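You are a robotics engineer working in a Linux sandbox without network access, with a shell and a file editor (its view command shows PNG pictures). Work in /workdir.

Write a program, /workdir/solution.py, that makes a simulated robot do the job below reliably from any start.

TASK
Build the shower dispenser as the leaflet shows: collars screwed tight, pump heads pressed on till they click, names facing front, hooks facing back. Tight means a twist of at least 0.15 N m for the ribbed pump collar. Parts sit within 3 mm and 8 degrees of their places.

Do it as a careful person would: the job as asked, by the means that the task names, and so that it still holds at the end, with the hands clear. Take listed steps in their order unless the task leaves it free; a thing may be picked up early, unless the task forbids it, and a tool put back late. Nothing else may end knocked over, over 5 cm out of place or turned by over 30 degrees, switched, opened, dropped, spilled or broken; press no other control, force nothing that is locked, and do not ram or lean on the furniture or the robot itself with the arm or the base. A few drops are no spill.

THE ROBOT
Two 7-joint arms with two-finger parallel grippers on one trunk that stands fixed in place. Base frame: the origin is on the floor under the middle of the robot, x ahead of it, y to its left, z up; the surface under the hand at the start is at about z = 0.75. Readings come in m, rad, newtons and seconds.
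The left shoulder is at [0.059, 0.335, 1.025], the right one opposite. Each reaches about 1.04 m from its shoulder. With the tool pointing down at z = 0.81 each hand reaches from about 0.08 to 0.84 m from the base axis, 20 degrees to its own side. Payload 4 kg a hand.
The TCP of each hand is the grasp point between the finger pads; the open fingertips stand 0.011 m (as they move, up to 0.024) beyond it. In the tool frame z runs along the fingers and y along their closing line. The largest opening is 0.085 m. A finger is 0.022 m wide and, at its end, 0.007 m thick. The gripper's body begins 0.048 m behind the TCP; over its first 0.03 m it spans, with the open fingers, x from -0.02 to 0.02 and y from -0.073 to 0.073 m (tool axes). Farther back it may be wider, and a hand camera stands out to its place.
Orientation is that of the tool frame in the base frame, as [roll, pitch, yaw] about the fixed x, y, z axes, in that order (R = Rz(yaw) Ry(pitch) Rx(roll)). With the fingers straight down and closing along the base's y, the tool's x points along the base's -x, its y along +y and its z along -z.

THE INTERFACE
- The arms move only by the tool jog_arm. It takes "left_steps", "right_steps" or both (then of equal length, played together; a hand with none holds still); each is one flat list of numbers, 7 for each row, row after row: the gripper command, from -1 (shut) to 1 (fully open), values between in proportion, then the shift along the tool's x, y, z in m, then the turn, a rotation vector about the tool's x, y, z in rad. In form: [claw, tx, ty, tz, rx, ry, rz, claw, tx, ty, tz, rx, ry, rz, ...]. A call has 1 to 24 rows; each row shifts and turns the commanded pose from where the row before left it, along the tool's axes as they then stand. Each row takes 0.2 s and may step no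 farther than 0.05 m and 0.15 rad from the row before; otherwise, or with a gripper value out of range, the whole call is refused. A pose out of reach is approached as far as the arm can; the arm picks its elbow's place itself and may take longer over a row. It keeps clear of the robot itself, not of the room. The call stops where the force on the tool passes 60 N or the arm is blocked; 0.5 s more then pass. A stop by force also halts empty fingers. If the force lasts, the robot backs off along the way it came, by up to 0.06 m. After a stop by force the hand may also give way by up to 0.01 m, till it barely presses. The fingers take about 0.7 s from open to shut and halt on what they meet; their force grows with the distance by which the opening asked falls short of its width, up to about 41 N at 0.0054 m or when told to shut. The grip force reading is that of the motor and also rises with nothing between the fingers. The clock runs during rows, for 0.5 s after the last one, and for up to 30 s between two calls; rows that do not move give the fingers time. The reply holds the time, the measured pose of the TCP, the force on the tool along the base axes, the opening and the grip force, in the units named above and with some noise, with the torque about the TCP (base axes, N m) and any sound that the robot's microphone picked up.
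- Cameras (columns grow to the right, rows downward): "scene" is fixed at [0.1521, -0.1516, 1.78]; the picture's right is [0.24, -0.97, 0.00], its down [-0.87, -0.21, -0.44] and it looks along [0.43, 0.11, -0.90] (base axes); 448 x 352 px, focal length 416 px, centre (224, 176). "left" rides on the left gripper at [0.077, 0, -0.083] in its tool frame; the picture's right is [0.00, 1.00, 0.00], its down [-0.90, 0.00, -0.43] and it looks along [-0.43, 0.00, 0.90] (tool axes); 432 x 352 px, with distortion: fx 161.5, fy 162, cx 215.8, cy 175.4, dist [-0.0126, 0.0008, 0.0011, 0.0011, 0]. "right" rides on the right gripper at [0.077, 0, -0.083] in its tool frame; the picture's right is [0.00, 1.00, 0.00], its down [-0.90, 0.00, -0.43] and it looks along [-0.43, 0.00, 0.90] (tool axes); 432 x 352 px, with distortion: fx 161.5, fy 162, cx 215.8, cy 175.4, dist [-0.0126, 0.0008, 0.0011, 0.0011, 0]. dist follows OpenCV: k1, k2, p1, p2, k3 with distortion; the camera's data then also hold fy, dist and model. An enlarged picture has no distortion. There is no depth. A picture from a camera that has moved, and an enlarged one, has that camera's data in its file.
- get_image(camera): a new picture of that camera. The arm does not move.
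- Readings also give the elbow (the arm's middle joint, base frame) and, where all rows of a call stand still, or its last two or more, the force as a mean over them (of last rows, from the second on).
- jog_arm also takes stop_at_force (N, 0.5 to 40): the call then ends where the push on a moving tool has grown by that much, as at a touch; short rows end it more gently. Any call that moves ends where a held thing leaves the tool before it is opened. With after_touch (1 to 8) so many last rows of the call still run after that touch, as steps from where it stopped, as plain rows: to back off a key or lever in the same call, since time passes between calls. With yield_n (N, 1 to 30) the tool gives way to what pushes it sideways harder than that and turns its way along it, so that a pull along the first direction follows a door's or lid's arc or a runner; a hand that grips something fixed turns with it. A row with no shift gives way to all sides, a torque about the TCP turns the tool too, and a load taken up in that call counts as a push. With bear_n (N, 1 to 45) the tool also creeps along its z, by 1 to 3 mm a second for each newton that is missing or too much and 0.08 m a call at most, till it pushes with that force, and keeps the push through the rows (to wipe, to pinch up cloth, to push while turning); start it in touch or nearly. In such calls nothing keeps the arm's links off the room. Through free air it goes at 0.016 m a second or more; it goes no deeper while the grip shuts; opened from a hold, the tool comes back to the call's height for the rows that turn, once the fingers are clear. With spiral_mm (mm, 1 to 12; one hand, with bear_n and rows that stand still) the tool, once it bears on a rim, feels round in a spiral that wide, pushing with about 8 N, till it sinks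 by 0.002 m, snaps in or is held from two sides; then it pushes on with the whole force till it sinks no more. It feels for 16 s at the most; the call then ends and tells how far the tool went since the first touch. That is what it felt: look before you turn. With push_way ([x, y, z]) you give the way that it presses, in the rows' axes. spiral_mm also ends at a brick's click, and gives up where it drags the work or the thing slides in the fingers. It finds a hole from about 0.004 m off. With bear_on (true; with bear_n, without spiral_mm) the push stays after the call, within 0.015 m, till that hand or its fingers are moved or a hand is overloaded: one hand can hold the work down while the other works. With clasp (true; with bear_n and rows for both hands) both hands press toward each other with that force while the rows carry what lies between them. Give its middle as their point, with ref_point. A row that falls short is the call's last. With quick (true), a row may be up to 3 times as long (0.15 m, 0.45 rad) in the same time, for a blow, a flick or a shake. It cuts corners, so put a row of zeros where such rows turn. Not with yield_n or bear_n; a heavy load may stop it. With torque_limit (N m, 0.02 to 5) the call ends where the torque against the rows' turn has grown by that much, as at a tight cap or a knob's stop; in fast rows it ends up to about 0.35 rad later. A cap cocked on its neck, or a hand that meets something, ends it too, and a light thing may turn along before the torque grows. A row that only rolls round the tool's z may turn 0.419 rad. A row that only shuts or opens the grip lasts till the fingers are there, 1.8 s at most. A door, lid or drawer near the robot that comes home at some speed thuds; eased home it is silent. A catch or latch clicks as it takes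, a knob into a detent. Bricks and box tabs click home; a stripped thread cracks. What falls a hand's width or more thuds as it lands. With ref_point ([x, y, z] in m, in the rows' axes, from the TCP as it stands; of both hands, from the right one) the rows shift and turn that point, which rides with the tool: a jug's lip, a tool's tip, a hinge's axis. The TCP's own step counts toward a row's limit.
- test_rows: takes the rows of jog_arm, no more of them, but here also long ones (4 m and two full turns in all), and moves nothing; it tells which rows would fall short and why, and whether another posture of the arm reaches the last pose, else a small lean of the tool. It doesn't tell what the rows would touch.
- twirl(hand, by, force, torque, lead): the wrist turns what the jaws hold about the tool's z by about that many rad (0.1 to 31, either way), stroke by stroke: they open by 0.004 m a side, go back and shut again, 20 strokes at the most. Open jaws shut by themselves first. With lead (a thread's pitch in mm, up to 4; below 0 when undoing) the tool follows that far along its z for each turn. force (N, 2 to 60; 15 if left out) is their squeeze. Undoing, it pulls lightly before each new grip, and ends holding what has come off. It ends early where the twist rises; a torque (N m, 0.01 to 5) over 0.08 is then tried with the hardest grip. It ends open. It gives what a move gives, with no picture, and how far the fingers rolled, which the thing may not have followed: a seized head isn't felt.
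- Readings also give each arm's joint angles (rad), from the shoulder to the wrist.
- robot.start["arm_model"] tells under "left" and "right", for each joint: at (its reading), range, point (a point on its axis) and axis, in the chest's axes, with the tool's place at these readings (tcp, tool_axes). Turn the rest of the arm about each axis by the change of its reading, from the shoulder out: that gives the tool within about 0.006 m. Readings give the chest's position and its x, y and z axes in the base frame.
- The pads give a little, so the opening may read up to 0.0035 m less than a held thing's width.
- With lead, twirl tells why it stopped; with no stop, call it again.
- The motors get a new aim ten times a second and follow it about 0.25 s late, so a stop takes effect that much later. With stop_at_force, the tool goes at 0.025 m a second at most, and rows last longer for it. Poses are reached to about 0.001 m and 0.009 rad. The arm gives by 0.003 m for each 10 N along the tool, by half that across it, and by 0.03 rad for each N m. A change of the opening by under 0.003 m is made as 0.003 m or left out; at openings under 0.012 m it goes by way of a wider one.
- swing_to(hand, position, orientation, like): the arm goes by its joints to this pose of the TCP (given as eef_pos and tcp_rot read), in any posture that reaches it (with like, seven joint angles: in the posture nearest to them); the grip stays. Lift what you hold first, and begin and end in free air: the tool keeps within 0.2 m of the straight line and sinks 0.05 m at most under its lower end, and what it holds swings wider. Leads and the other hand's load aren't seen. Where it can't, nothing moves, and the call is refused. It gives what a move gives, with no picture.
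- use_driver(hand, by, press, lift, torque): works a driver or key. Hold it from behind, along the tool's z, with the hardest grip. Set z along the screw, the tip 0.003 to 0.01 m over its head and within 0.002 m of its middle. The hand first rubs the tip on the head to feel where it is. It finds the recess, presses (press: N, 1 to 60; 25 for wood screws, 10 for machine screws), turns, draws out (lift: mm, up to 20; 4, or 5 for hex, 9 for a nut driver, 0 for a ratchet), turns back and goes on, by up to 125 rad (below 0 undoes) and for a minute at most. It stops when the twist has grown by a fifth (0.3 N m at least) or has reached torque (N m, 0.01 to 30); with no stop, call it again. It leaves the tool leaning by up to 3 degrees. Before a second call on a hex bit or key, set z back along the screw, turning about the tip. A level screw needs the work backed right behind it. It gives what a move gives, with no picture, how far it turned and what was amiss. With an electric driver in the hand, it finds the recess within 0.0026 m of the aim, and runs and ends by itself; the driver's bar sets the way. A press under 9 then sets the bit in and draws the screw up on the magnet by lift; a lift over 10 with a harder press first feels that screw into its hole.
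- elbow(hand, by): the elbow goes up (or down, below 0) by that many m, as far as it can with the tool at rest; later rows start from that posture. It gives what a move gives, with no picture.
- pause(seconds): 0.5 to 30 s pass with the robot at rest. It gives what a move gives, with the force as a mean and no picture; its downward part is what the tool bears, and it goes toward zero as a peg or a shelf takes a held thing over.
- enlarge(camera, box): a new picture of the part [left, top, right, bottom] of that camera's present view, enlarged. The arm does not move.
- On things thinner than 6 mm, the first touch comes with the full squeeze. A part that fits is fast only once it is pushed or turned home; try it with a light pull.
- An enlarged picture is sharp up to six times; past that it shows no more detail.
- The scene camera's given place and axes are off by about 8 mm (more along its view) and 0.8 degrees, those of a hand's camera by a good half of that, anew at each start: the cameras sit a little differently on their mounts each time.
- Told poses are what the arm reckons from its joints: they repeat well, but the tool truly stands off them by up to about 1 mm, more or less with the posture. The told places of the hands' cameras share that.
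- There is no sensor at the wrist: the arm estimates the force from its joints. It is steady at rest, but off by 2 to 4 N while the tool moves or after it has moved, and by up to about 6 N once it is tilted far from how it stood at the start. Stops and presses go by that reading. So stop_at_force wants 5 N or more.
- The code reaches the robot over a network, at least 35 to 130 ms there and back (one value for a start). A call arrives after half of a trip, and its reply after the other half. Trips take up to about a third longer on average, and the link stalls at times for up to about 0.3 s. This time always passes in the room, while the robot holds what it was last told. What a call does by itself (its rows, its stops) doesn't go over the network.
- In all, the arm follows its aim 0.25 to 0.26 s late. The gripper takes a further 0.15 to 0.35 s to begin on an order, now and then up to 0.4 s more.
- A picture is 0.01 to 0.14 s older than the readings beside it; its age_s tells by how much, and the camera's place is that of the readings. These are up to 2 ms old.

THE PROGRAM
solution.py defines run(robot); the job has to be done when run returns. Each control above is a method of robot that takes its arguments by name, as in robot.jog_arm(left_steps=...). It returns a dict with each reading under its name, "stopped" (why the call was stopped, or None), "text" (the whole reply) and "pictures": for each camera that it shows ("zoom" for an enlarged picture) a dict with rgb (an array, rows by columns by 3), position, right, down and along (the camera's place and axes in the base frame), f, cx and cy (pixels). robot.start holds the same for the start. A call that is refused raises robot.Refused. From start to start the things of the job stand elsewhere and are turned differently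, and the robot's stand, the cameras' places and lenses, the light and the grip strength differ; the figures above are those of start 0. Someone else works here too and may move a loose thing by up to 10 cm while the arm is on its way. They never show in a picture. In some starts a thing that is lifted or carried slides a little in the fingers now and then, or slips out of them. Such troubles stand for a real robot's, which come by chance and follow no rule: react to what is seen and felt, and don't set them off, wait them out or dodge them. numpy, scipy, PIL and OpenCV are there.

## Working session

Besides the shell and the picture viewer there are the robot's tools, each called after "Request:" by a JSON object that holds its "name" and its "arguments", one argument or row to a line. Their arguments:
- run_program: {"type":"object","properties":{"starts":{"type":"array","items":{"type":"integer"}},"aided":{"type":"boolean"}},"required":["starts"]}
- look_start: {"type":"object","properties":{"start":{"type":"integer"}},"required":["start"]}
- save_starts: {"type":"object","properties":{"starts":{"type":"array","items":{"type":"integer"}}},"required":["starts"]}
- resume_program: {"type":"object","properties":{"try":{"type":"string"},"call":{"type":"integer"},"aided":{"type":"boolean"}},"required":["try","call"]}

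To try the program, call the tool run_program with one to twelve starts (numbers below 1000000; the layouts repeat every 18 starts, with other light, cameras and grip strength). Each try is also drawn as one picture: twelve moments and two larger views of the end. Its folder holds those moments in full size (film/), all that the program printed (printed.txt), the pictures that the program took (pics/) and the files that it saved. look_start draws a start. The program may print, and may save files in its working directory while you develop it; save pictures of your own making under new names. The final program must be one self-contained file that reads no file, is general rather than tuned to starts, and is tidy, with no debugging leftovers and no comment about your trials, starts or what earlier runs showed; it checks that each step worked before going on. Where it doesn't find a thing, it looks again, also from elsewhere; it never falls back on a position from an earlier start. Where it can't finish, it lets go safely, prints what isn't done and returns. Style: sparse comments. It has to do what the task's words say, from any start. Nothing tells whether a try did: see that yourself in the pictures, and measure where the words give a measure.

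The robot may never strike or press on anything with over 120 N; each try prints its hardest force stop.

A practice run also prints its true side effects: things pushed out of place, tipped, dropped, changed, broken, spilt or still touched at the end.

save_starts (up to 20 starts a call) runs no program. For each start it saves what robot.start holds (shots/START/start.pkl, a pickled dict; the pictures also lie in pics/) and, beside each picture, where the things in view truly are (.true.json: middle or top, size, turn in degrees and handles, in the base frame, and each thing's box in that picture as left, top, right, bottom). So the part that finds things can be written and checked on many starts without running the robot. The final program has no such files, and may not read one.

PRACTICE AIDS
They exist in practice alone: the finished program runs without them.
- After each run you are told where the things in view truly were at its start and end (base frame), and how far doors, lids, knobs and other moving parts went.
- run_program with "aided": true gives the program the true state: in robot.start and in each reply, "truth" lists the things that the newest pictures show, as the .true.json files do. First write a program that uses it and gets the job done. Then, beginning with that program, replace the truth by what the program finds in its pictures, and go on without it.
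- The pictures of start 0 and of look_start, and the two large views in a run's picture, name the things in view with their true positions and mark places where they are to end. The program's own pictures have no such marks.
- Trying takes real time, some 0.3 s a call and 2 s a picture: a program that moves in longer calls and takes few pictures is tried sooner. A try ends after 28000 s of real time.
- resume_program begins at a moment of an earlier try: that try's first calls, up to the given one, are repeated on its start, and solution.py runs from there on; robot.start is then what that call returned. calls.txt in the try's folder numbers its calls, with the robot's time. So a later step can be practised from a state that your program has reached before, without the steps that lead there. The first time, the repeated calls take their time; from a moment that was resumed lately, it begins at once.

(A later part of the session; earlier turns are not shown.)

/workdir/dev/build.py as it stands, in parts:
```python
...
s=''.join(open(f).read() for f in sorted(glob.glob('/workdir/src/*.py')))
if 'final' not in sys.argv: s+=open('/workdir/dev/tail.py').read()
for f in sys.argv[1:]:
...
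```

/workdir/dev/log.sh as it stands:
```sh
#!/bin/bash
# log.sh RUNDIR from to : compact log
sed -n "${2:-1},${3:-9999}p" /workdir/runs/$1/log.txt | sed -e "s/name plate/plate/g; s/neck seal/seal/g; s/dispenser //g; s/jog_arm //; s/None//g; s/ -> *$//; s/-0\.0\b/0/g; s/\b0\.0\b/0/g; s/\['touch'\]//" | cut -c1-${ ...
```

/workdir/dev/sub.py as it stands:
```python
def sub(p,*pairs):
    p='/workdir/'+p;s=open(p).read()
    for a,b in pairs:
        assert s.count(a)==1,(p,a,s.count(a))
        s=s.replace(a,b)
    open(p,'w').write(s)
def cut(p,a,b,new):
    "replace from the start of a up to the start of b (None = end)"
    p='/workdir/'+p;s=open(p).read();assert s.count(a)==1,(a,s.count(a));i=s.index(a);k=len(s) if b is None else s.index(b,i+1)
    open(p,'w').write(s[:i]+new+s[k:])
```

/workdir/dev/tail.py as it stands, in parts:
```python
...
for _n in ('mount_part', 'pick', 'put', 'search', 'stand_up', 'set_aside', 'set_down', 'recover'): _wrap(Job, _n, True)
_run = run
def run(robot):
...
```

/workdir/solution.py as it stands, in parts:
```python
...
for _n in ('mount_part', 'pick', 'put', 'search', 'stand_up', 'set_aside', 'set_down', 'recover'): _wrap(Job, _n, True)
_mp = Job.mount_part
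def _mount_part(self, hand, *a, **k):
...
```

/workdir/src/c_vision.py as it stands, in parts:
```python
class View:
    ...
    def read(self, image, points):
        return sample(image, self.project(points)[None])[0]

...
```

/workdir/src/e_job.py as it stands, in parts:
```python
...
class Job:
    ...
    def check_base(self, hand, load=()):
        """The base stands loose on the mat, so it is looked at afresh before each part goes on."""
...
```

```bash
cd /workdir; python3 - <<'E'
exec(open('dev/sub.py').read())
cut('dev/tail.py','_mp = Job.mount_part','_run = run','')
E
cat > dev/first.sh <<'E'
#!/bin/bash
# first.sh RUN pattern before after [nth]: compact log round the nth match
n=$(grep -n -E "$2" /workdir/runs/$1/log.txt | sed -n "${5:-1}p" | cut -d: -f1)
/workdir/dev/log.sh $1 $((n-$3>0?n-$3:1)) $((n+$4)) 500 | grep -v -e '\*put' -e 'lower_in [lr]' | sed -E 's/look_in_hand . [a-z ]+(q[0-9.]+).*->/LIH \1/; s/aim_at .*-> \(\[[^]]*\]/seat/; s/check_base.*->/check_base/; s/  +/ /g' | cut -c1-${W:-150}
E
chmod +x dev/first.sh; for s in 38 41 50; do echo == $s; dev/first.sh 016_start$s 'met something' 9 1; done; grep -h "plate" runs/016_start38/log.txt | grep spot | head -4 | cut -c1-250
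```

```text
== 38
214/85 true-est blue bottle [ 0.9 -0.6 -1.1] yaw -179.0 tilt 0 w54.4
214/85 *mount_part l bottle 0 green t=490
214/85 *pick l green bottle[649.0 104.5 762.0|-0.3 -0.2 0.4]q0.64 t=490
217/86 look_closely l green bottle[650.4 106.0 761.1|0.5 -0.5 0.4]q0.65
217/86 true-est green bottle [-0. -0.6 -1.8] yaw -90.0 tilt 0 w58.4
223/87 LIH q0.57 ([-0.8 0.8 62.0|-179.8 -0.6 -90.1] V)
223/87 true-est green bottle [ 0. -1. -1.3] yaw -90.0 tilt 0 w46.0
224/87 > [607.2 35.6 932.9] w10.1 F [-0.7, 2.4, 0.2] ['heard: thud', 'stopped in row 8 (left hand): the held thing left the tool; the commanded pose i
224/87 !! put the left arm met something w10.1
224/87 !! mount_part the left arm met something w10.1
== 41
169/61 true-est orange plate [-0.9 -0.6 -0.2] yaw -90.0 tilt 0 w49.0
169/61 *mount_part l bottle -1 blue t=352
169/61 *pick l blue bottle[650.5 419.4 760.8|-0.1 -0.2 68.8]q0.64 t=352
172/62 look_closely l blue bottle[650.4 418.7 760.9|-0.2 -0.5 69.5]q0.64
172/62 true-est blue bottle [-0. 0.6 -1.6] yaw -111.0 tilt 0 w57.6
178/63 LIH q0.59 ([0.2 -0.1 61.7|-179.7 0.2 -179.8] V)
178/63 true-est blue bottle [-0.5 -0. -1.4] yaw -111.0 tilt 0 w46.1
179/63 > [632.8 345.5 932.7] w0.0 F [0.4, 0.4, 0.7] ['heard: thud', 'stopped in row 8 (left hand): the held thing left the tool; the commanded pose is
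179/63 !! put the left arm met something w0.0
179/63 !! mount_part the left arm met something w0.0
== 50
150/53 true-est blue bottle [ 1.8 0.8 -1. ] yaw 90.0 tilt 0 w54.1
150/53 *mount_part l bottle 0 green t=279
150/53 *pick l green bottle[649.5 204.0 762.5|-0.2 -0.1 0]q0.60 t=279
153/54 look_closely l green bottle[648.7 204.2 761.1|0.5 -0.3 0.5]q0.61
153/54 true-est green bottle [ 1.5 1.2 -1.8] yaw -90.0 tilt 0 w57.9
161/55 LIH q0.58 ([0.4 1.5 62.4|179.7 -0.2 -89.9] V)
161/55 true-est green bottle [ 1.4 1.5 -1.7] yaw -90.0 tilt 0 w46.1
162/55 > [598.9 123.2 933.7] w35.2 F [0.9, 0.1, 0] ['heard: thud', 'stopped in row 9 (left hand): the held thing left the tool; the commanded pose is 
162/55 !! put the left arm met something w35.2
162/55 !! mount_part the left arm met something w35.2
76/33 spot 3.1s (orange name plate[385.8 108.0 761.9|1.2 0.0 84.8]q0.24 orange name plate[403.9 128.8 761.7|0.1 -0.1 129.7]q0.14 orange name plate[738.4 59.6 762.0|-0.1 0.0 1.7]q0.06 orange name plate[454.4 104.8 762.8|-0.6 -0.1 -0.2]q0.00 orange nam
76/33 spot 2.8s (green name plate[454.3 264.7 762.5|-0.6 0.1 -0.1]q0.59 green name plate[675.9 110.7 762.2|0.8 0.1 11.2]q0.37 green name plate[733.4 39.4 762.1|0.2 -0.1 170.6]q0.03 green name plate[645.8 128.8 763.1|-0.3 -0.6 99.3]q0.00)
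76/33 spot 2.7s (blue name plate[454.5 184.9 762.7|-0.2 -0.6 -0.0]q0.58 blue name plate[449.1 342.8 762.8|0.4 -0.3 142.8]q0.22 blue name plate[446.7 384.5 762.4|0.1 0.3 38.6]q0.16 blue name plate[417.4 361.3 762.1|-0.5 0.1 83.8]q0.00)
132/52  spot 3.1s (orange name plate[386.0 127.6 762.2|0.3 -0.2 106.3]q0.23 orange name plate[452.2 188.1 764.0|0.0 -0.4 -0.2]q0.17 orange name plate[452.2 270.5 764.1|1.1 -0.2 -0.4]q0.11 orange name plate[738.5 59.6 762.0|-0.1 -0.0 2.0]q0.06 orange 
```

```bash
cd /workdir && wc -l src/*.py dev/*.py && ls runs
```

```text
   155 src/a_geometry.py
   110 src/b_parts.py
   293 src/c_vision.py
   150 src/d_hand.py
   505 src/e_job.py
    59 dev/base.py
    65 dev/base2.py
    69 dev/basefit.py
    16 dev/bench.py
     6 dev/build.py
    42 dev/dims.py
    21 dev/inhand.py
    38 dev/lib.py
    76 dev/mock.py
    14 dev/mont.py
    28 dev/ortho.py
    36 dev/plan_test.py
    16 dev/rect.py
     6 dev/show.py
    10 dev/sub.py
    12 dev/t1.py
    77 dev/tail.py
    25 dev/x1.py
    22 dev/x2.py
  1851 total
002_start1
003_start0
004_start1
005_start1
006_start1
007_start1
008_start1
009_start19
009_start23
009_start25
010_start19
010_start23
010_start25
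011_start19
012_start19
013_start11
014_start21
014_start24
014_start28
014_start29
014_start36
014_start37
015_start28
016_start38
016_start39
016_start40
016_start41
016_start42
016_start43
016_start44
016_start45
016_start48
016_start49
016_start50
016_start54
```

```bash
cd /workdir && cat src/a_geometry.py src/b_parts.py
```

```text
"""Builds the shower dispenser. Things are found by fitting their edges to hand-camera pictures."""
import itertools

import cv2
import numpy as np
from scipy.optimize import least_squares
from scipy.spatial.transform import Rotation

MM = 0.001
DEG = np.pi / 180
X, Y, Z = np.eye(3)
DOWN = np.diag([-1.0, 1.0, -1.0])


class Trouble(Exception):
    """The job can't go on."""


class Lost(Trouble):
    """A part isn't where it should be; it may be looked for again."""


def turn(vector):
    return cv2.Rodrigues(np.asarray(vector, float))[0]


def turn_vector(matrix):
    return Rotation.from_matrix(matrix).as_rotvec()


def frame(place=(0, 0, 0), axes=np.eye(3)):
    pose = np.eye(4)
    pose[:3, :3], pose[:3, 3] = axes, place
    return pose


def shifted(pose, by):
    return frame(pose[:3, 3] + by, pose[:3, :3])


def inverse(pose):
    return frame(-pose[:3, :3].T @ pose[:3, 3], pose[:3, :3].T)


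def apply(pose, points):
    return np.asarray(points, float) @ pose[:3, :3].T + pose[:3, 3]


def unit(v):
    return v / np.maximum(np.linalg.norm(v, axis=-1, keepdims=True), 1e-12)


def wrap(angle, period=2 * np.pi):
    return (angle + period / 2) % period - period / 2


def angle_between(a, b):
    return np.arccos(np.clip(unit(a) @ unit(b), -1, 1))


def swing(a, b):
    """The shortest turn that takes direction a to direction b."""
    return turn(unit(np.cross(a, b)) * angle_between(a, b))


def heading(axes):
    return np.arctan2(axes[1, 0], axes[0, 0])


def downward(place, yaw=0.0):
    return frame(place, turn(Z * yaw) @ DOWN)


class Shape:
    """Convex solids and the edges they show, given in mm.

    boxes: (x0, x1, y0, y1, z0, z1); cones: (r0, z0, r1, z1); rings: (r, z); frames: (x0, x1, y0, y1, z);
    lines: pairs of points; fillers: boxes that hide things but show no edges of their own.
    """

    def __init__(self, boxes=(), cones=(), rings=(), frames=(), lines=(), fillers=(), spacing=2.0):
        self.spacing = spacing
        self.cones = np.reshape(cones, (-1, 4)) * MM
        lines = list(lines)
        for x0, x1, y0, y1, z0, z1 in boxes:
            frames = [*frames, (x0, x1, y0, y1, z0), (x0, x1, y0, y1, z1)]
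            lines += [((x, y, z0), (x, y, z1)) for x in (x0, x1) for y in (y0, y1)]
        for x0, x1, y0, y1, z in frames:
            lines += [((x, y0, z), (x, y1, z)) for x in (x0, x1)] + [((x0, y, z), (x1, y, z)) for y in (y0, y1)]
        edges = [self.along(np.multiply(a, MM), np.multiply(b, MM)) for a, b in lines]
        for r, z in rings:
            a = np.linspace(0, 2 * np.pi, 4 * max(3, round(1.6 * r / spacing)), endpoint=False)
            edges.append(np.c_[r * MM * np.cos(a), r * MM * np.sin(a), z * MM + 0 * a, -np.sin(a), np.cos(a), 0 * a])
        self.edges = np.vstack(edges) if edges else np.zeros((0, 6))

        self.solids = []
        for box in np.reshape([*boxes, *fillers], (-1, 6)) * MM:
            self.solids.append((np.vstack([-np.eye(3), np.eye(3)]), np.r_[-box[::2], box[1::2]]))
        a = np.linspace(0, 2 * np.pi, 16, endpoint=False)
        for r0, z0, r1, z1 in self.cones:
            sides = unit(np.c_[np.cos(a), np.sin(a), 0 * a + (r0 - r1) / (z1 - z0)])
            reach = 0.98 * r0 * np.hypot(*sides[0, :2]) + sides[:, 2] * z0
            self.solids.append((np.vstack([sides, -Z, Z]), np.r_[reach, -z0, z1]))

        self.cloud = np.vstack([self.edges[:, :3]] + [self.outline(d)[:, :3] for d in (X, Y)])
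        if len(self.cloud):
            self.middle = (self.cloud.min(0) + self.cloud.max(0)) / 2
            self.radius = np.linalg.norm(self.cloud - self.middle, axis=1).max()

    def along(self, a, b):
        length = np.linalg.norm(b - a)
        n = max(1, round(length / (self.spacing * MM)))
        return np.c_[a + np.outer((np.arange(n) + 0.5) / n, b - a), np.tile((b - a) / length, (n, 1))]

    def outline(self, eye):
        edges = [np.zeros((0, 6))]
        distance, bearing = np.hypot(*eye[:2]) + 1e-9, np.arctan2(eye[1], eye[0])
        for r0, z0, r1, z1 in self.cones:
            cosine = (r0 + (r1 - r0) * (eye[2] - z0) / (z1 - z0)) / distance
            if abs(cosine) < 1:
                for a in bearing + np.arccos(cosine) * np.array([-1, 1]):
                    out = np.array([np.cos(a), np.sin(a), 0])
                    edges.append(self.along(r0 * out + z0 * Z, r1 * out + z1 * Z))
        return np.vstack(edges)

    def hides(self, points, eye, margin=-0.15 * MM):
        hidden = np.zeros(len(points), bool)
        for normals, offsets in self.solids:
            room = offsets + margin - points @ normals.T
            rate = (eye - points) @ normals.T
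            at = room / np.where(abs(rate) < 1e-12, 1e-12, rate)
            enter = np.where(rate <= -1e-12, at, 0).max(1).clip(0)
            hidden |= enter < np.where(rate > -1e-12, at, 1).min(1).clip(None, 1)
        return hidden

    def gap(self, points):
        """About how far each point is outside the shape."""
        return np.min([(points @ normals.T - offsets).max(1) for normals, offsets in self.solids], axis=0)

    def seen_from(self, eye):
        edges = np.vstack([self.edges, self.outline(eye)])
        return edges[~self.hides(edges[:, :3], eye)]


def finger_reach(opening):
    return np.interp(opening / MM, [0, 15, 30, 50, 70, 85], [24, 24.5, 23.6, 21, 16.1, 11]) * MM


def gripper_boxes(opening):
    inner, tip = opening / MM / 2, finger_reach(opening) / MM
    half = [(-11, 11, inner, inner + 7, tip - 38, tip), (-8, 8, inner + 7, inner + 14, tip - 38, tip - 7),
            (-14, 14, inner + 2, inner + 24, tip - 52, tip - 36),
            (-20, 20, inner + 4, max(inner + 31, 58), -80, tip - 48)]
    mirrored = [(x0, x1, -y1, -y0, z0, z1) for x0, x1, y0, y1, z0, z1 in half]
    return half + mirrored + [(-20, 20, -40, 40, -78, -48), (-40, 40, -40, 40, -160, -78)]


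# The base has its origin in the middle of its top, with x to the back; every part has its origin at its foot.
PITCH = 68
BASE = Shape(
    fillers=[(-30, 30, -128, 128, -34, 0), (-54, -30, -102, 102, -34, -14)],
    frames=[(-30, 30, -128, 128, 0)]
    + [(-23.8, 23.8, y - 23.8, y + 23.8, 0) for y in (-PITCH, 0, PITCH)]
    + [(-49.6, -44.4, y - 20.6, y + 20.6, -14) for y in (-PITCH, 0, PITCH)]
    + [(13.5, 18.5, y - 7.5, y + 7.5, 0) for y in (-113, 113)],
    lines=[((-54, -102, -14), (-54, 102, -14))] + [((-54, y, -14), (-32, y, -14)) for y in (-102, 102)],
    spacing=4)
PLATE = Shape(boxes=[(-1.7, 1.7, -19.9, 19.9, 0.5, 35.7)])
BOTTLE = Shape(
    fillers=[(-22.2, 22.2, -22.2, 22.2, 2, 61), (-18, 18, -18, 18, 61, 67)],
    cones=[(12.2, 73, 12.2, 85)], rings=[(11.4, 85.9), (8.8, 85.9)],
    lines=[((x, y, 3), (x, y, 60)) for x in (-22.4, 22.4) for y in (-22.4, 22.4)]
    + [line for s in (-22.9, 22.9) for z in (1.5, 64)
       for line in (((s, -20, z), (s, 20, z)), ((-20, s, z), (20, s, z)))],
    spacing=2.5)
SEAL = Shape(cones=[(8, 0, 8, 7.2), (11.85, 7.2, 11.85, 10)],
             rings=[(11.85, 10), (6.15, 10), (11.85, 7.2), (7.2, 0)], spacing=1.2)
PUMP = Shape(
    cones=[(2.6, 0, 2.6, 39), (2.6, 39, 5.7, 45), (5.7, 45, 5.7, 72), (12, 72, 12, 74), (7, 74, 7, 90),
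           (3.5, 90, 3.5, 104)],
    rings=[(2.3, 0), (12, 72), (12, 74), (6.8, 90), (2.7, 104.2)], spacing=1.5)
COLLAR = Shape(cones=[(16.1, 0, 16.1, 17.5)], rings=[(16.3, 0), (16, 17.5), (7.55, 17.5)], spacing=1.5)
HEAD = Shape(cones=[(10.3, 0, 10.3, 10.5), (10.3, 10.5, 12.4, 15), (12.4, 15, 12.4, 19)],
             boxes=[(-37.2, -12, -4.05, 4.05, 11.7, 17.6)], rings=[(10.3, 0), (12.4, 19), (12.4, 15)], spacing=1.5)
HOOK = Shape(
    fillers=[(-2, 2, -7, 7, 0, 108), (-2, 26, -7, 7, 105, 108), (23, 26, -7, 7, 84, 108)],
    frames=[(-2, 26, -7, 7, 108), (-2, 2, -7, 7, 0), (23, 26, -7, 7, 84)],
    lines=[line for y in (-7, 7) for line in (
        ((-2, y, 0), (-2, y, 108)), ((2, y, 0), (2, y, 105)), ((2, y, 105), (23, y, 105)),
        ((23, y, 84), (23, y, 105)), ((26, y, 84), (26, y, 108)))])

PADS = Shape(lines=[((11, y, -13.2), (11, y, 12)) for y in (-5.8, 5.8)] + [((11, -5, -13.2), (11, 5, -13.2))], spacing=1)
SHEET = Shape(fillers=[(0, 8, -218, 218, 0, 305)])
SHEET_IN_BASE = frame([0.186, 0, -0.044], turn(Y * 24 * DEG))

COLOURS = {"orange": (5, 45, 0.5), "green": (85, 165, 0.3), "blue": (190, 245, 0.35)}  # hues, least saturation
BASE_HEIGHT = 34 * MM
MAT_THICKNESS = 10 * MM


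class Rest:
    """A way for a part to stand or lie: its attitude, its origin's height over the mat, the holder it stands in."""

    def __init__(self, height, axes=np.eye(3), period=2 * np.pi, play=0.15, holder=None):
        self.height, self.axes, self.period, self.play = height * MM, axes, period, play * DEG
        self.hidden = holder[2] * MM if holder else -0.05
        self.holder = holder and Shape(fillers=[(-holder[0], holder[0], -holder[1], holder[1], 0, holder[2])])


class Kind:
    """In mm: width between the pads, tips the fingertips' height on the part, seat its place in the base,
    entry how far it goes in, inside how near its seat it is past every rim, hidden how much is then out of sight."""

    def __init__(self, name, shape, width, tips, period, seat, entry, inside, hidden, rests, grip_x=0, twists=None,
                 lean=0, slants=()):
        self.name, self.shape, self.period, self.rests = name, shape, period, rests
        self.width, self.tips, self.grip_x = width * MM, tips * MM, grip_x * MM
        self.seat, self.entry, self.inside, self.hidden = np.multiply(seat, MM), entry * MM, inside * MM, hidden * MM
        twists = np.arange(0, WHOLE, period or 15 * DEG) if twists is None else np.multiply(twists, DEG)
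        at_tips = frame([self.grip_x, 0, self.tips], turn(X * lean * DEG))
        self.grasps = {0: [at_tips @ downward(finger_reach(self.width) * Z, twist) for twist in twists]}
        for slant, x, z in slants:
            self.grasps[slant] = [frame(axes=turn(Z * twist)) @ frame([x * MM, 0, z * MM], turn(Y * slant * DEG))
                                  @ downward((0, 0, 0), flip) for twist in twists for flip in (0, HALF)]


QUARTER, HALF, WHOLE = np.pi / 2, np.pi, 2 * np.pi
LYING = turn(Y * QUARTER)
PLATES = Kind("name plate", PLATE, 40, 21, WHOLE, (-47, 0, -28), 14, 7, 15,
              [Rest(2, period=HALF, play=1, holder=(7, 25, 17))], twists=(0, 180))
BOTTLES = Kind("bottle", BOTTLE, 46, 40, QUARTER, (0, 0, -26), 26, 13, 27,
               [Rest(0, period=QUARTER, play=1), Rest(-10, period=QUARTER, play=1),
                Rest(23, LYING, play=2), Rest(13, LYING, play=2)]
               + [Rest(-3, turn(Y * 15 * DEG) @ turn(Z * a * DEG), play=8) for a in (0, 22, 45, 68)],
               slants=[(40, 5, 42), (90, 5, 34)])
SEALS = Kind("neck seal", SEAL, 22.2, 3.3, 0, (0, 0, 53), 7, 5.2, 7, [Rest(10, period=0, holder=(7, 7, 10))])
PUMPS = Kind("pump", PUMP, 14, 74.9, 0, (0, 0, -9), 72, 40, 71, [Rest(2, period=0, play=0.5, holder=(7, 7, 73))])
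COLLARS = Kind("collar", COLLAR, 31.2, 3, 0, (0, 0, 50), 45, 14, -1, [Rest(0, period=0)])
HEADS = Kind("pump head", HEAD, 24.7, 4, WHOLE, (0, 0, 86), 9, 11, -1, [Rest(0)],
             twists=(-30, -15, 0, 15, 30, 150, 165, 180, 195, 210))
HOOKS = Kind("hook", HOOK, 28, 94, WHOLE, (16, 0, -26), 26, 13, 27,
             [Rest(1, turn(Y * 3 * DEG), play=1.5, holder=(7, 12, 22))], grip_x=12, twists=(90, 270),
             lean=10)
STACK = (BOTTLES, SEALS, PUMPS, COLLARS, HEADS)


class Part:
    def __init__(self, kind, pose, rest, quality, colour=None):
        self.kind, self.pose, self.rest, self.quality, self.colour = kind, pose, rest, quality, colour
        self.column = self.in_base = None

    def __str__(self):
        return f"{self.colour} {self.kind.name}" if self.colour else self.kind.name

    @property
    def seated(self):
        return self.in_base is not None

    @property
    def middle(self):
        return apply(self.pose, self.kind.shape.middle)

    @property
    def cloud(self):
        return apply(self.pose, self.kind.shape.cloud)
```

```bash
cd /workdir && cat src/c_vision.py
```

```text
class View:
    """An undistorted picture. mount is the camera's error (shift, turn), shared with its hand."""

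    def __init__(self, picture, mount, tool, opening):
        self.rgb = picture["rgb"]
        self.smooth = cv2.GaussianBlur(self.rgb.astype(np.float32), (0, 0), 0.9)
        self.f, self.centre = picture["f"], np.array([picture["cx"], picture["cy"]]) - 0.5
        u, _, v = np.linalg.svd(np.c_[picture["right"], picture["down"], picture["along"]])
        self.told = frame(picture["position"], u @ v)
        self.mount, self.tool = mount, tool
        self.fingers = Shape(fillers=gripper_boxes(opening))
        gx, gy = (cv2.Sobel(self.smooth, cv2.CV_32F, *d) / 8 for d in ((1, 0), (0, 1)))
        doubled = np.dstack([(gx * gx - gy * gy).mean(2), 2 * (gx * gy).mean(2)])
        power = np.linalg.norm(doubled, axis=2, keepdims=True)
        self.faint = max(1.5, 2.5 * np.sqrt(np.percentile(power, 40)))
        self.directions = doubled / (power + self.faint ** 2)
        self.fields = {}
        self.busy = cv2.blur(np.linalg.norm(self.directions, axis=2), (9, 9))
        greys = self.smooth[np.ptp(self.smooth, axis=2) < 0.25 * self.smooth.max(2)]
        cast = unit(np.median(greys, axis=0) + 1) * 3 ** 0.5 if len(greys) > 2000 else 1
        self.hue, self.saturation, self.value = cv2.split(
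            cv2.cvtColor(np.float32(self.smooth / cast / 255), cv2.COLOR_RGB2HSV))
        self.tinted = {colour: self.tint(colour, COLOURS[colour][2]) for colour in COLOURS}

    def tint(self, colour, saturation):
        low, high, _ = COLOURS[colour]
        return np.float32((self.hue > low) & (self.hue < high) & (self.saturation > saturation) & (self.value > 0.08))

    def edge_field(self, reach):
        """For eight ways that an edge may run: how clearly one passes within so many pixels."""
        if reach not in self.fields:
            angles = np.arange(8) * np.pi / 4
            field = np.float32([self.directions @ (np.cos(a), np.sin(a)) for a in angles]).clip(0) ** 2
            disc = cv2.getStructuringElement(cv2.MORPH_ELLIPSE, (2 * reach + 1,) * 2)
            field = np.array([cv2.dilate(layer, disc) for layer in field])
            field -= 0.6 * np.array([cv2.blur(layer, (4 * reach + 7,) * 2) for layer in field])
            field[:, [0, -1]] = field[:, :, [0, -1]] = np.nan
            self.fields[reach] = field
        return self.fields[reach]

    @property
    def camera(self):
        return self.told @ frame(self.mount[:3], turn(self.mount[3:]))

    def project(self, points):
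        local = apply(inverse(self.camera), points)
        return local[..., :2] / np.maximum(local[..., 2:], 1e-3) * self.f + self.centre

    def on_level(self, pixels, height):
        camera = self.camera
        rays = np.c_[(np.reshape(pixels, (-1, 2)) - self.centre) / self.f, np.ones(np.size(pixels) // 2)]
        rays = rays @ camera[:3, :3].T
        return camera[:3, 3] + rays * ((height - camera[2, 3]) / np.minimum(rays[:, 2], -1e-3))[:, None]

    def shows(self, points, margin=0.3 * MM):
        pixels = self.project(points)
        inside = ((pixels > 2) & (pixels < np.array(self.rgb.shape[1::-1]) - 3)).all(-1)
        to_tool = inverse(self.tool)
        return inside & ~self.fingers.hides(apply(to_tool, points), apply(to_tool, self.camera[:3, 3]), margin)

    def pixel_size(self, point):
        return max(apply(inverse(self.camera), point)[2], 0.02) / self.f

    def read(self, image, points):
        return sample(image, self.project(points)[None])[0]

    def edges_of(self, shape, pose, floor=-np.inf, others=(), anywhere=False):
        """The shape's edge points in sight (in its own frame) and the picture's normals there."""
        eye = self.camera[:3, 3]
        edges = shape.seen_from(apply(inverse(pose), eye))
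        points = apply(pose, edges[:, :3])
        keep = points[:, 2] > floor
        if not anywhere:
            keep &= self.shows(points)
        for other, at in others:
            keep &= ~other.hides(apply(inverse(at), points), apply(inverse(at), eye), -0.5 * MM)
        tangents = self.project(points + MM * edges[:, 3:] @ pose[:3, :3].T) - self.project(points)
        keep &= np.linalg.norm(tangents, axis=1) > 0.15 * MM / self.pixel_size(pose[:3, 3])
        return edges[keep, :3], unit(tangents[keep, ::-1] * [1, -1])

    def nearest_edges(self, pixels, normals, reach):
        """How far along each normal the likeliest edge lies, and how clear it is (0 to 1)."""
        steps = np.arange(-np.ceil(reach) - 1, np.ceil(reach) + 1.1, 0.5)
        line = pixels[:, None] + steps[:, None] * normals[:, None]
        aside = 1.5 * (normals[:, ::-1] * [1, -1])[:, None]
        left, middle, right = (sample(self.smooth, line + k * aside) for k in (-1, 0, 1))
        mean = (left + middle + right) / 3
        across = np.sqrt(((mean[:, 2:] - mean[:, :-2]) ** 2).mean(2))
        lengthwise = np.sqrt(((right - left)[:, 1:-1] ** 2).mean(2)) / 3
        a, b, c = across[:, :-2], across[:, 1:-1], across[:, 2:]
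        clear = b ** 2 / (b ** 2 + self.faint ** 2 + (2.5 * lengthwise[:, 1:-1]) ** 2) * ((b >= a) & (b > c))
        steps = steps[2:-2]
        best = np.argmax(clear * b ** 0.3 * np.exp(-(steps / reach) ** 2), axis=1)
        a, b, c, clear = (v[np.arange(len(best)), best] for v in (a, b, c, clear))
        return steps[best] + 0.25 * np.clip((a - c) / np.minimum(a - 2 * b + c, -1e-6), -2, 2), clear


def sample(image, pixels):
    pixels = np.clip(pixels, -10, 2000).astype(np.float32)
    return cv2.remap(image, pixels[..., 0], pixels[..., 1], cv2.INTER_LINEAR, borderMode=cv2.BORDER_REPLICATE)


def both_ways(normals):
    """Weights for the edges that run mainly one way and for those across them: one long line is no match."""
    return (normals @ np.linalg.eigh(normals.T @ normals)[1]) ** 2


def balanced(total, count):
    count = count + 1e-9
    return np.prod((total.clip(0) / count) ** (0.2 + 0.6 * count / count.sum(-1, keepdims=True)), axis=-1)


def support(shape, pose, views, floor=-np.inf, others=()):
    """The share of the shape's edges that the pictures bear out; less if little of it is in sight."""
    total, count, possible = np.zeros(2), np.zeros(2), 0
    for view in views:
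        points, normals = view.edges_of(shape, pose, floor, others)
        possible = max(possible, len(view.edges_of(shape, pose, floor, anywhere=True)[0]))
        if len(points):
            slack = max(0.9, 0.4 * MM / view.pixel_size(pose[:3, 3]))
            offsets, clear = view.nearest_edges(view.project(apply(pose, points)), normals, 1.5 * slack)
            weights = both_ways(normals)
            total += (clear * np.exp(-0.5 * (offsets / slack) ** 2)) @ weights
            count += weights.sum(0)
    return float(balanced(total, count) * min(1, count.sum() / (0.45 * possible + 1)))


def fit(shape, pose, views, spread, axes=np.eye(3), reach=2.5 * MM, floor=-np.inf, others=(), mount_spread=None,
        pivot=None):
    """Moves the pose onto the pictures' edges. spread: how far it may be off along and about the given axes.

    With mount_spread the camera's mount is corrected as well.
    """
    pivot = apply(pose, shape.middle) if pivot is None else pivot
    spread = np.r_[spread, [] if mount_spread is None else mount_spread] + 1e-7
    start, state, first_mount = pose, np.zeros(len(spread)), views[0].mount.copy()
    for window in np.r_[np.geomspace(reach, 0.6 * MM, 7), 0.5 * MM, 0.5 * MM]:
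        rows, errors = [np.diag(1 / spread)], [-state / spread]
        for view in views:
            points, normals = view.edges_of(shape, pose, floor, others)
            if len(points) < 5:
                continue
            points, camera, size = apply(pose, points), view.camera, view.pixel_size(pivot)
            span = max(1.5, window / size)
            offsets, clear = view.nearest_edges(view.project(points), normals, span)
            local = apply(inverse(camera), points)
            slope = np.c_[normals, -(normals * local[:, :2]).sum(1) / local[:, 2]] * view.f / local[:, 2:]
            world = slope @ camera[:3, :3].T
            columns = [world @ axes, np.cross(points - pivot - axes @ state[:3], world) @ axes]
            if mount_spread is not None:
                columns += [-slope, -np.cross(local, slope)]
            weight = np.sqrt(clear / (1 + (2.5 * offsets / span) ** 2)) / max(0.7, 0.6 * span)
            rows.append(np.hstack(columns) * weight[:, None])
            errors.append(offsets * weight)
        state += np.linalg.lstsq(np.vstack(rows) * spread, np.concatenate(errors), rcond=None)[0] * spread
        pose = frame(pivot + axes @ state[:3], turn(axes @ state[3:6])) @ shifted(start, -pivot)
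        if mount_spread is not None:
            views[0].mount[:] = first_mount + state[6:]
    return pose


def match(shape, poses, shifts, views, slack, floor=-np.inf, others=(), points_used=70):
    """Rough scores for every pose moved by every shift, from how the pictures' edges run."""
    total, count = np.zeros((2, len(poses), len(shifts), 2))
    for view in views:
        centre = apply(poses[0], shape.middle)
        if not view.shows(centre + shifts, -3 * MM).any():
            continue
        field = view.edge_field(int(np.clip(round(slack / view.pixel_size(centre) - 0.3), 0, 6)))
        to_camera = inverse(view.camera)
        moves = (shifts @ to_camera[:3, :3].T).astype(np.float32)
        for i, pose in enumerate(poses):
            points, normals = view.edges_of(shape, pose, floor, others, anywhere=True)
            if len(points) < 5:
                continue
            chosen = np.linspace(0, len(points) - 1, min(points_used, len(points))).astype(int)
            ways = np.round(np.arctan2(normals[chosen, 1], normals[chosen, 0]) * 8 / np.pi).astype(int) % 8
            local = apply(to_camera @ pose, points[chosen]).astype(np.float32) + moves[:, None]
            columns, rows = (np.clip(local[..., k] / local[..., 2] * view.f + (view.centre[k] + 0.5), 0,
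                                     field.shape[2 - k] - 1).astype(np.int32) for k in (0, 1))
            seen, weights = field[ways, rows, columns], both_ways(normals[chosen]) / len(chosen)
            total[i] += np.nan_to_num(seen) @ weights
            count[i] += np.isfinite(seen) @ weights
    return balanced(total, count) * (1 - 0.6 * np.exp(-count.sum(2)))


def colour_share(shape, pose, colour, views, floor=-np.inf):
    points = apply(pose, shape.middle + 0.7 * (shape.cloud - shape.middle))
    points = points[points[:, 2] > floor + 2 * MM]
    seen = [view.read(view.tinted[colour], points)[view.shows(points)] for view in views]
    seen = np.concatenate(seen)
    return seen.mean() if len(seen) > 5 else 0.0


def candidates(shape, rest, level, views, low, high, colour=None, grid=2.5 * MM, yaws=None, tile=0.09):
    """(score, pose) of the best match in each patch where the shape's middle may lie between low and high."""
    if yaws is None:
        spread = np.linalg.norm(((shape.cloud - shape.middle) @ rest.axes.T)[:, :2], axis=1).max()
        yaws = np.linspace(0, rest.period, max(1, round(rest.period * spread / (1.7 * grid))), endpoint=False)
    in_sight = shape.cloud[(shape.cloud @ rest.axes.T)[:, 2] + rest.height > rest.hidden]
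    middle = (in_sight.min(0) + in_sight.max(0)) / 2
    height = level + rest.height + (rest.axes @ middle)[2]
    steps = np.arange(-tile / 2, tile / 2, grid)
    all_shifts = np.array([(a, b, 0) for a in steps for b in steps])
    found = []
    for x, y in itertools.product(*(np.arange(a, b, tile) + tile / 2 for a, b in zip(low, high))):
        places = all_shifts + (x, y, height)
        likely, sighted = np.zeros(len(places)), np.zeros(len(places))
        for view in views:
            size = max(3, int(2 * shape.radius / view.pixel_size(places[0])))
            hint = view.tinted[colour] if colour else cv2.dilate(view.busy, np.ones((size // 2 + 1,) * 2))
            sighted += view.shows(places)
            likely += view.shows(places) * view.read(hint, places)
        shifts = all_shifts[(likely > (0.6 if colour else 0.3) * sighted) & (places[:, :2] <= high).all(1)]
        if not len(shifts):
            continue
        turns = [turn(Z * yaw) @ rest.axes for yaw in yaws]
        poses = [frame((x, y, height) - axes @ middle, axes) for axes in turns]
        scores = match(shape, poses, shifts, views, grid / 2, level + rest.hidden)
        for _ in range(3):
            i, k = np.unravel_index(scores.argmax(), scores.shape)
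            if scores[i, k] > 0.08:
                found.append((scores[i, k], shifted(poses[i], shifts[k])))
            scores[:, np.linalg.norm(shifts - shifts[k], axis=1) < 4 * grid] = 0
    return sorted(found, key=lambda c: -c[0])


def refined(kind, rest, level, pose, views, colour=None, reach=3 * MM, others=()):
    """The part fitted near the pose, as it rests."""
    floor = level + rest.hidden
    spread = [4 * MM, 4 * MM, 0.3 * MM + 0.03 * rest.play, rest.play, rest.play, 0.15 if rest.period else 0]
    others = [(shape, at) for shape, at in others if shape.gap(apply(inverse(at), pose[None, :3, 3])) < 0.15]
    pose = fit(kind.shape, pose, views, spread, reach=reach, floor=floor, others=others)
    quality = support(kind.shape, pose, views, floor, others)
    cloud = apply(pose, kind.shape.cloud)
    cloud = cloud[cloud[:, 2] > floor + 3 * MM]
    if any((shape.gap(apply(inverse(at), cloud)) < MM).mean() > 0.1 for shape, at in others):
        quality = 0
    if colour:
        quality *= min(1, colour_share(kind.shape, pose, colour, views, floor) / 0.7)
    return Part(kind, pose, rest, quality, colour)


def spot(kind, level, views, low, high, colour=None, others=(), rests=None, tries=20):
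    """Possible parts of a kind in the pictures, the best first and no two in one place."""
    grid = 3.5 * MM if kind is BOTTLES else 2.5 * MM
    guesses = [(score, rest, pose) for rest in rests or kind.rests
               for score, pose in candidates(kind.shape, rest, level, views, low, high, colour, grid)[:tries]]
    guesses.sort(key=lambda g: -g[0])
    parts = [refined(kind, rest, level, pose, views, colour, 1.3 * grid, others) for _, rest, pose in guesses[:tries]]
    distinct = []
    for part in sorted(parts, key=lambda p: -p.quality):
        if all(np.linalg.norm(part.middle - other.middle) > kind.shape.radius for other in distinct):
            distinct.append(part)
    return distinct


def held_pose(kind, hold, view):
    """The held part's pose in the tool frame, and its quality. It may have slid or swung between the pads."""
    shape, axes = kind.shape, view.tool[:3, :3]
    pivot = apply(view.tool, (finger_reach(kind.width) - 6 * MM) * Z)

    def guesses(start, axis, angles, shifts):
        poses = [frame(pivot, turn(axis * a * DEG)) @ shifted(start, -pivot) for a in angles]
        scores = match(shape, poses, shifts, [view], 0.4 * MM, points_used=150)
        best = np.unravel_index(np.argsort(-scores, None)[:3], scores.shape)
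        return [shifted(poses[i], shifts[k]) for i, k in zip(*best)]

    def best_of(poses, along=MM, swinging=0.002):
        spread = [0.3 * MM, MM, along, 0.1 * shape.radius, swinging, 0.004]
        poses = [fit(shape, pose, [view], spread, axes, 1.2 * MM, pivot=pivot) for pose in poses]
        return max(((support(shape, pose, [view]), pose) for pose in poses), key=lambda entry: entry[0])

    start, steps = view.tool @ hold, np.arange(-2, 2.1, 0.5)
    rolls = steps if kind in (PUMPS, HOOKS) else [0]
    quality, pose = best_of([start] + guesses(start, axes[:, 0], rolls, np.outer(steps, MM * axes[:, 1])), 0.3 * MM)
    down = np.outer(np.arange(-3, 14), -MM * Z)
    for other, margin in ((best_of(guesses(start, Z, [0], down)), 0.08),
                          (best_of(guesses(start, axes[:, 1], range(-16, 17), down), swinging=0.02), 0.15)):
        if other[0] > quality + margin:
            quality, pose = other
    return inverse(view.tool) @ pose, quality


def name_side(pose, view):
    """Which face of a name plate bears its white letters: -1 or 1 along the plate's x."""
    side = np.sign(apply(inverse(pose), view.camera[:3, 3])[0])
    spots = np.array(list(itertools.product([2 * side], np.arange(-14, 14, 0.4), np.arange(6, 32, 0.4)))) * MM
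    saturation, white = (view.read(image, apply(pose, spots)) for image in (view.saturation, view.smooth.min(2)))
    letters = (saturation < 0.55 * np.median(saturation)) | (white > 1.4 * np.median(white) + 10)
    return side if letters.mean() > 0.04 else -side
```

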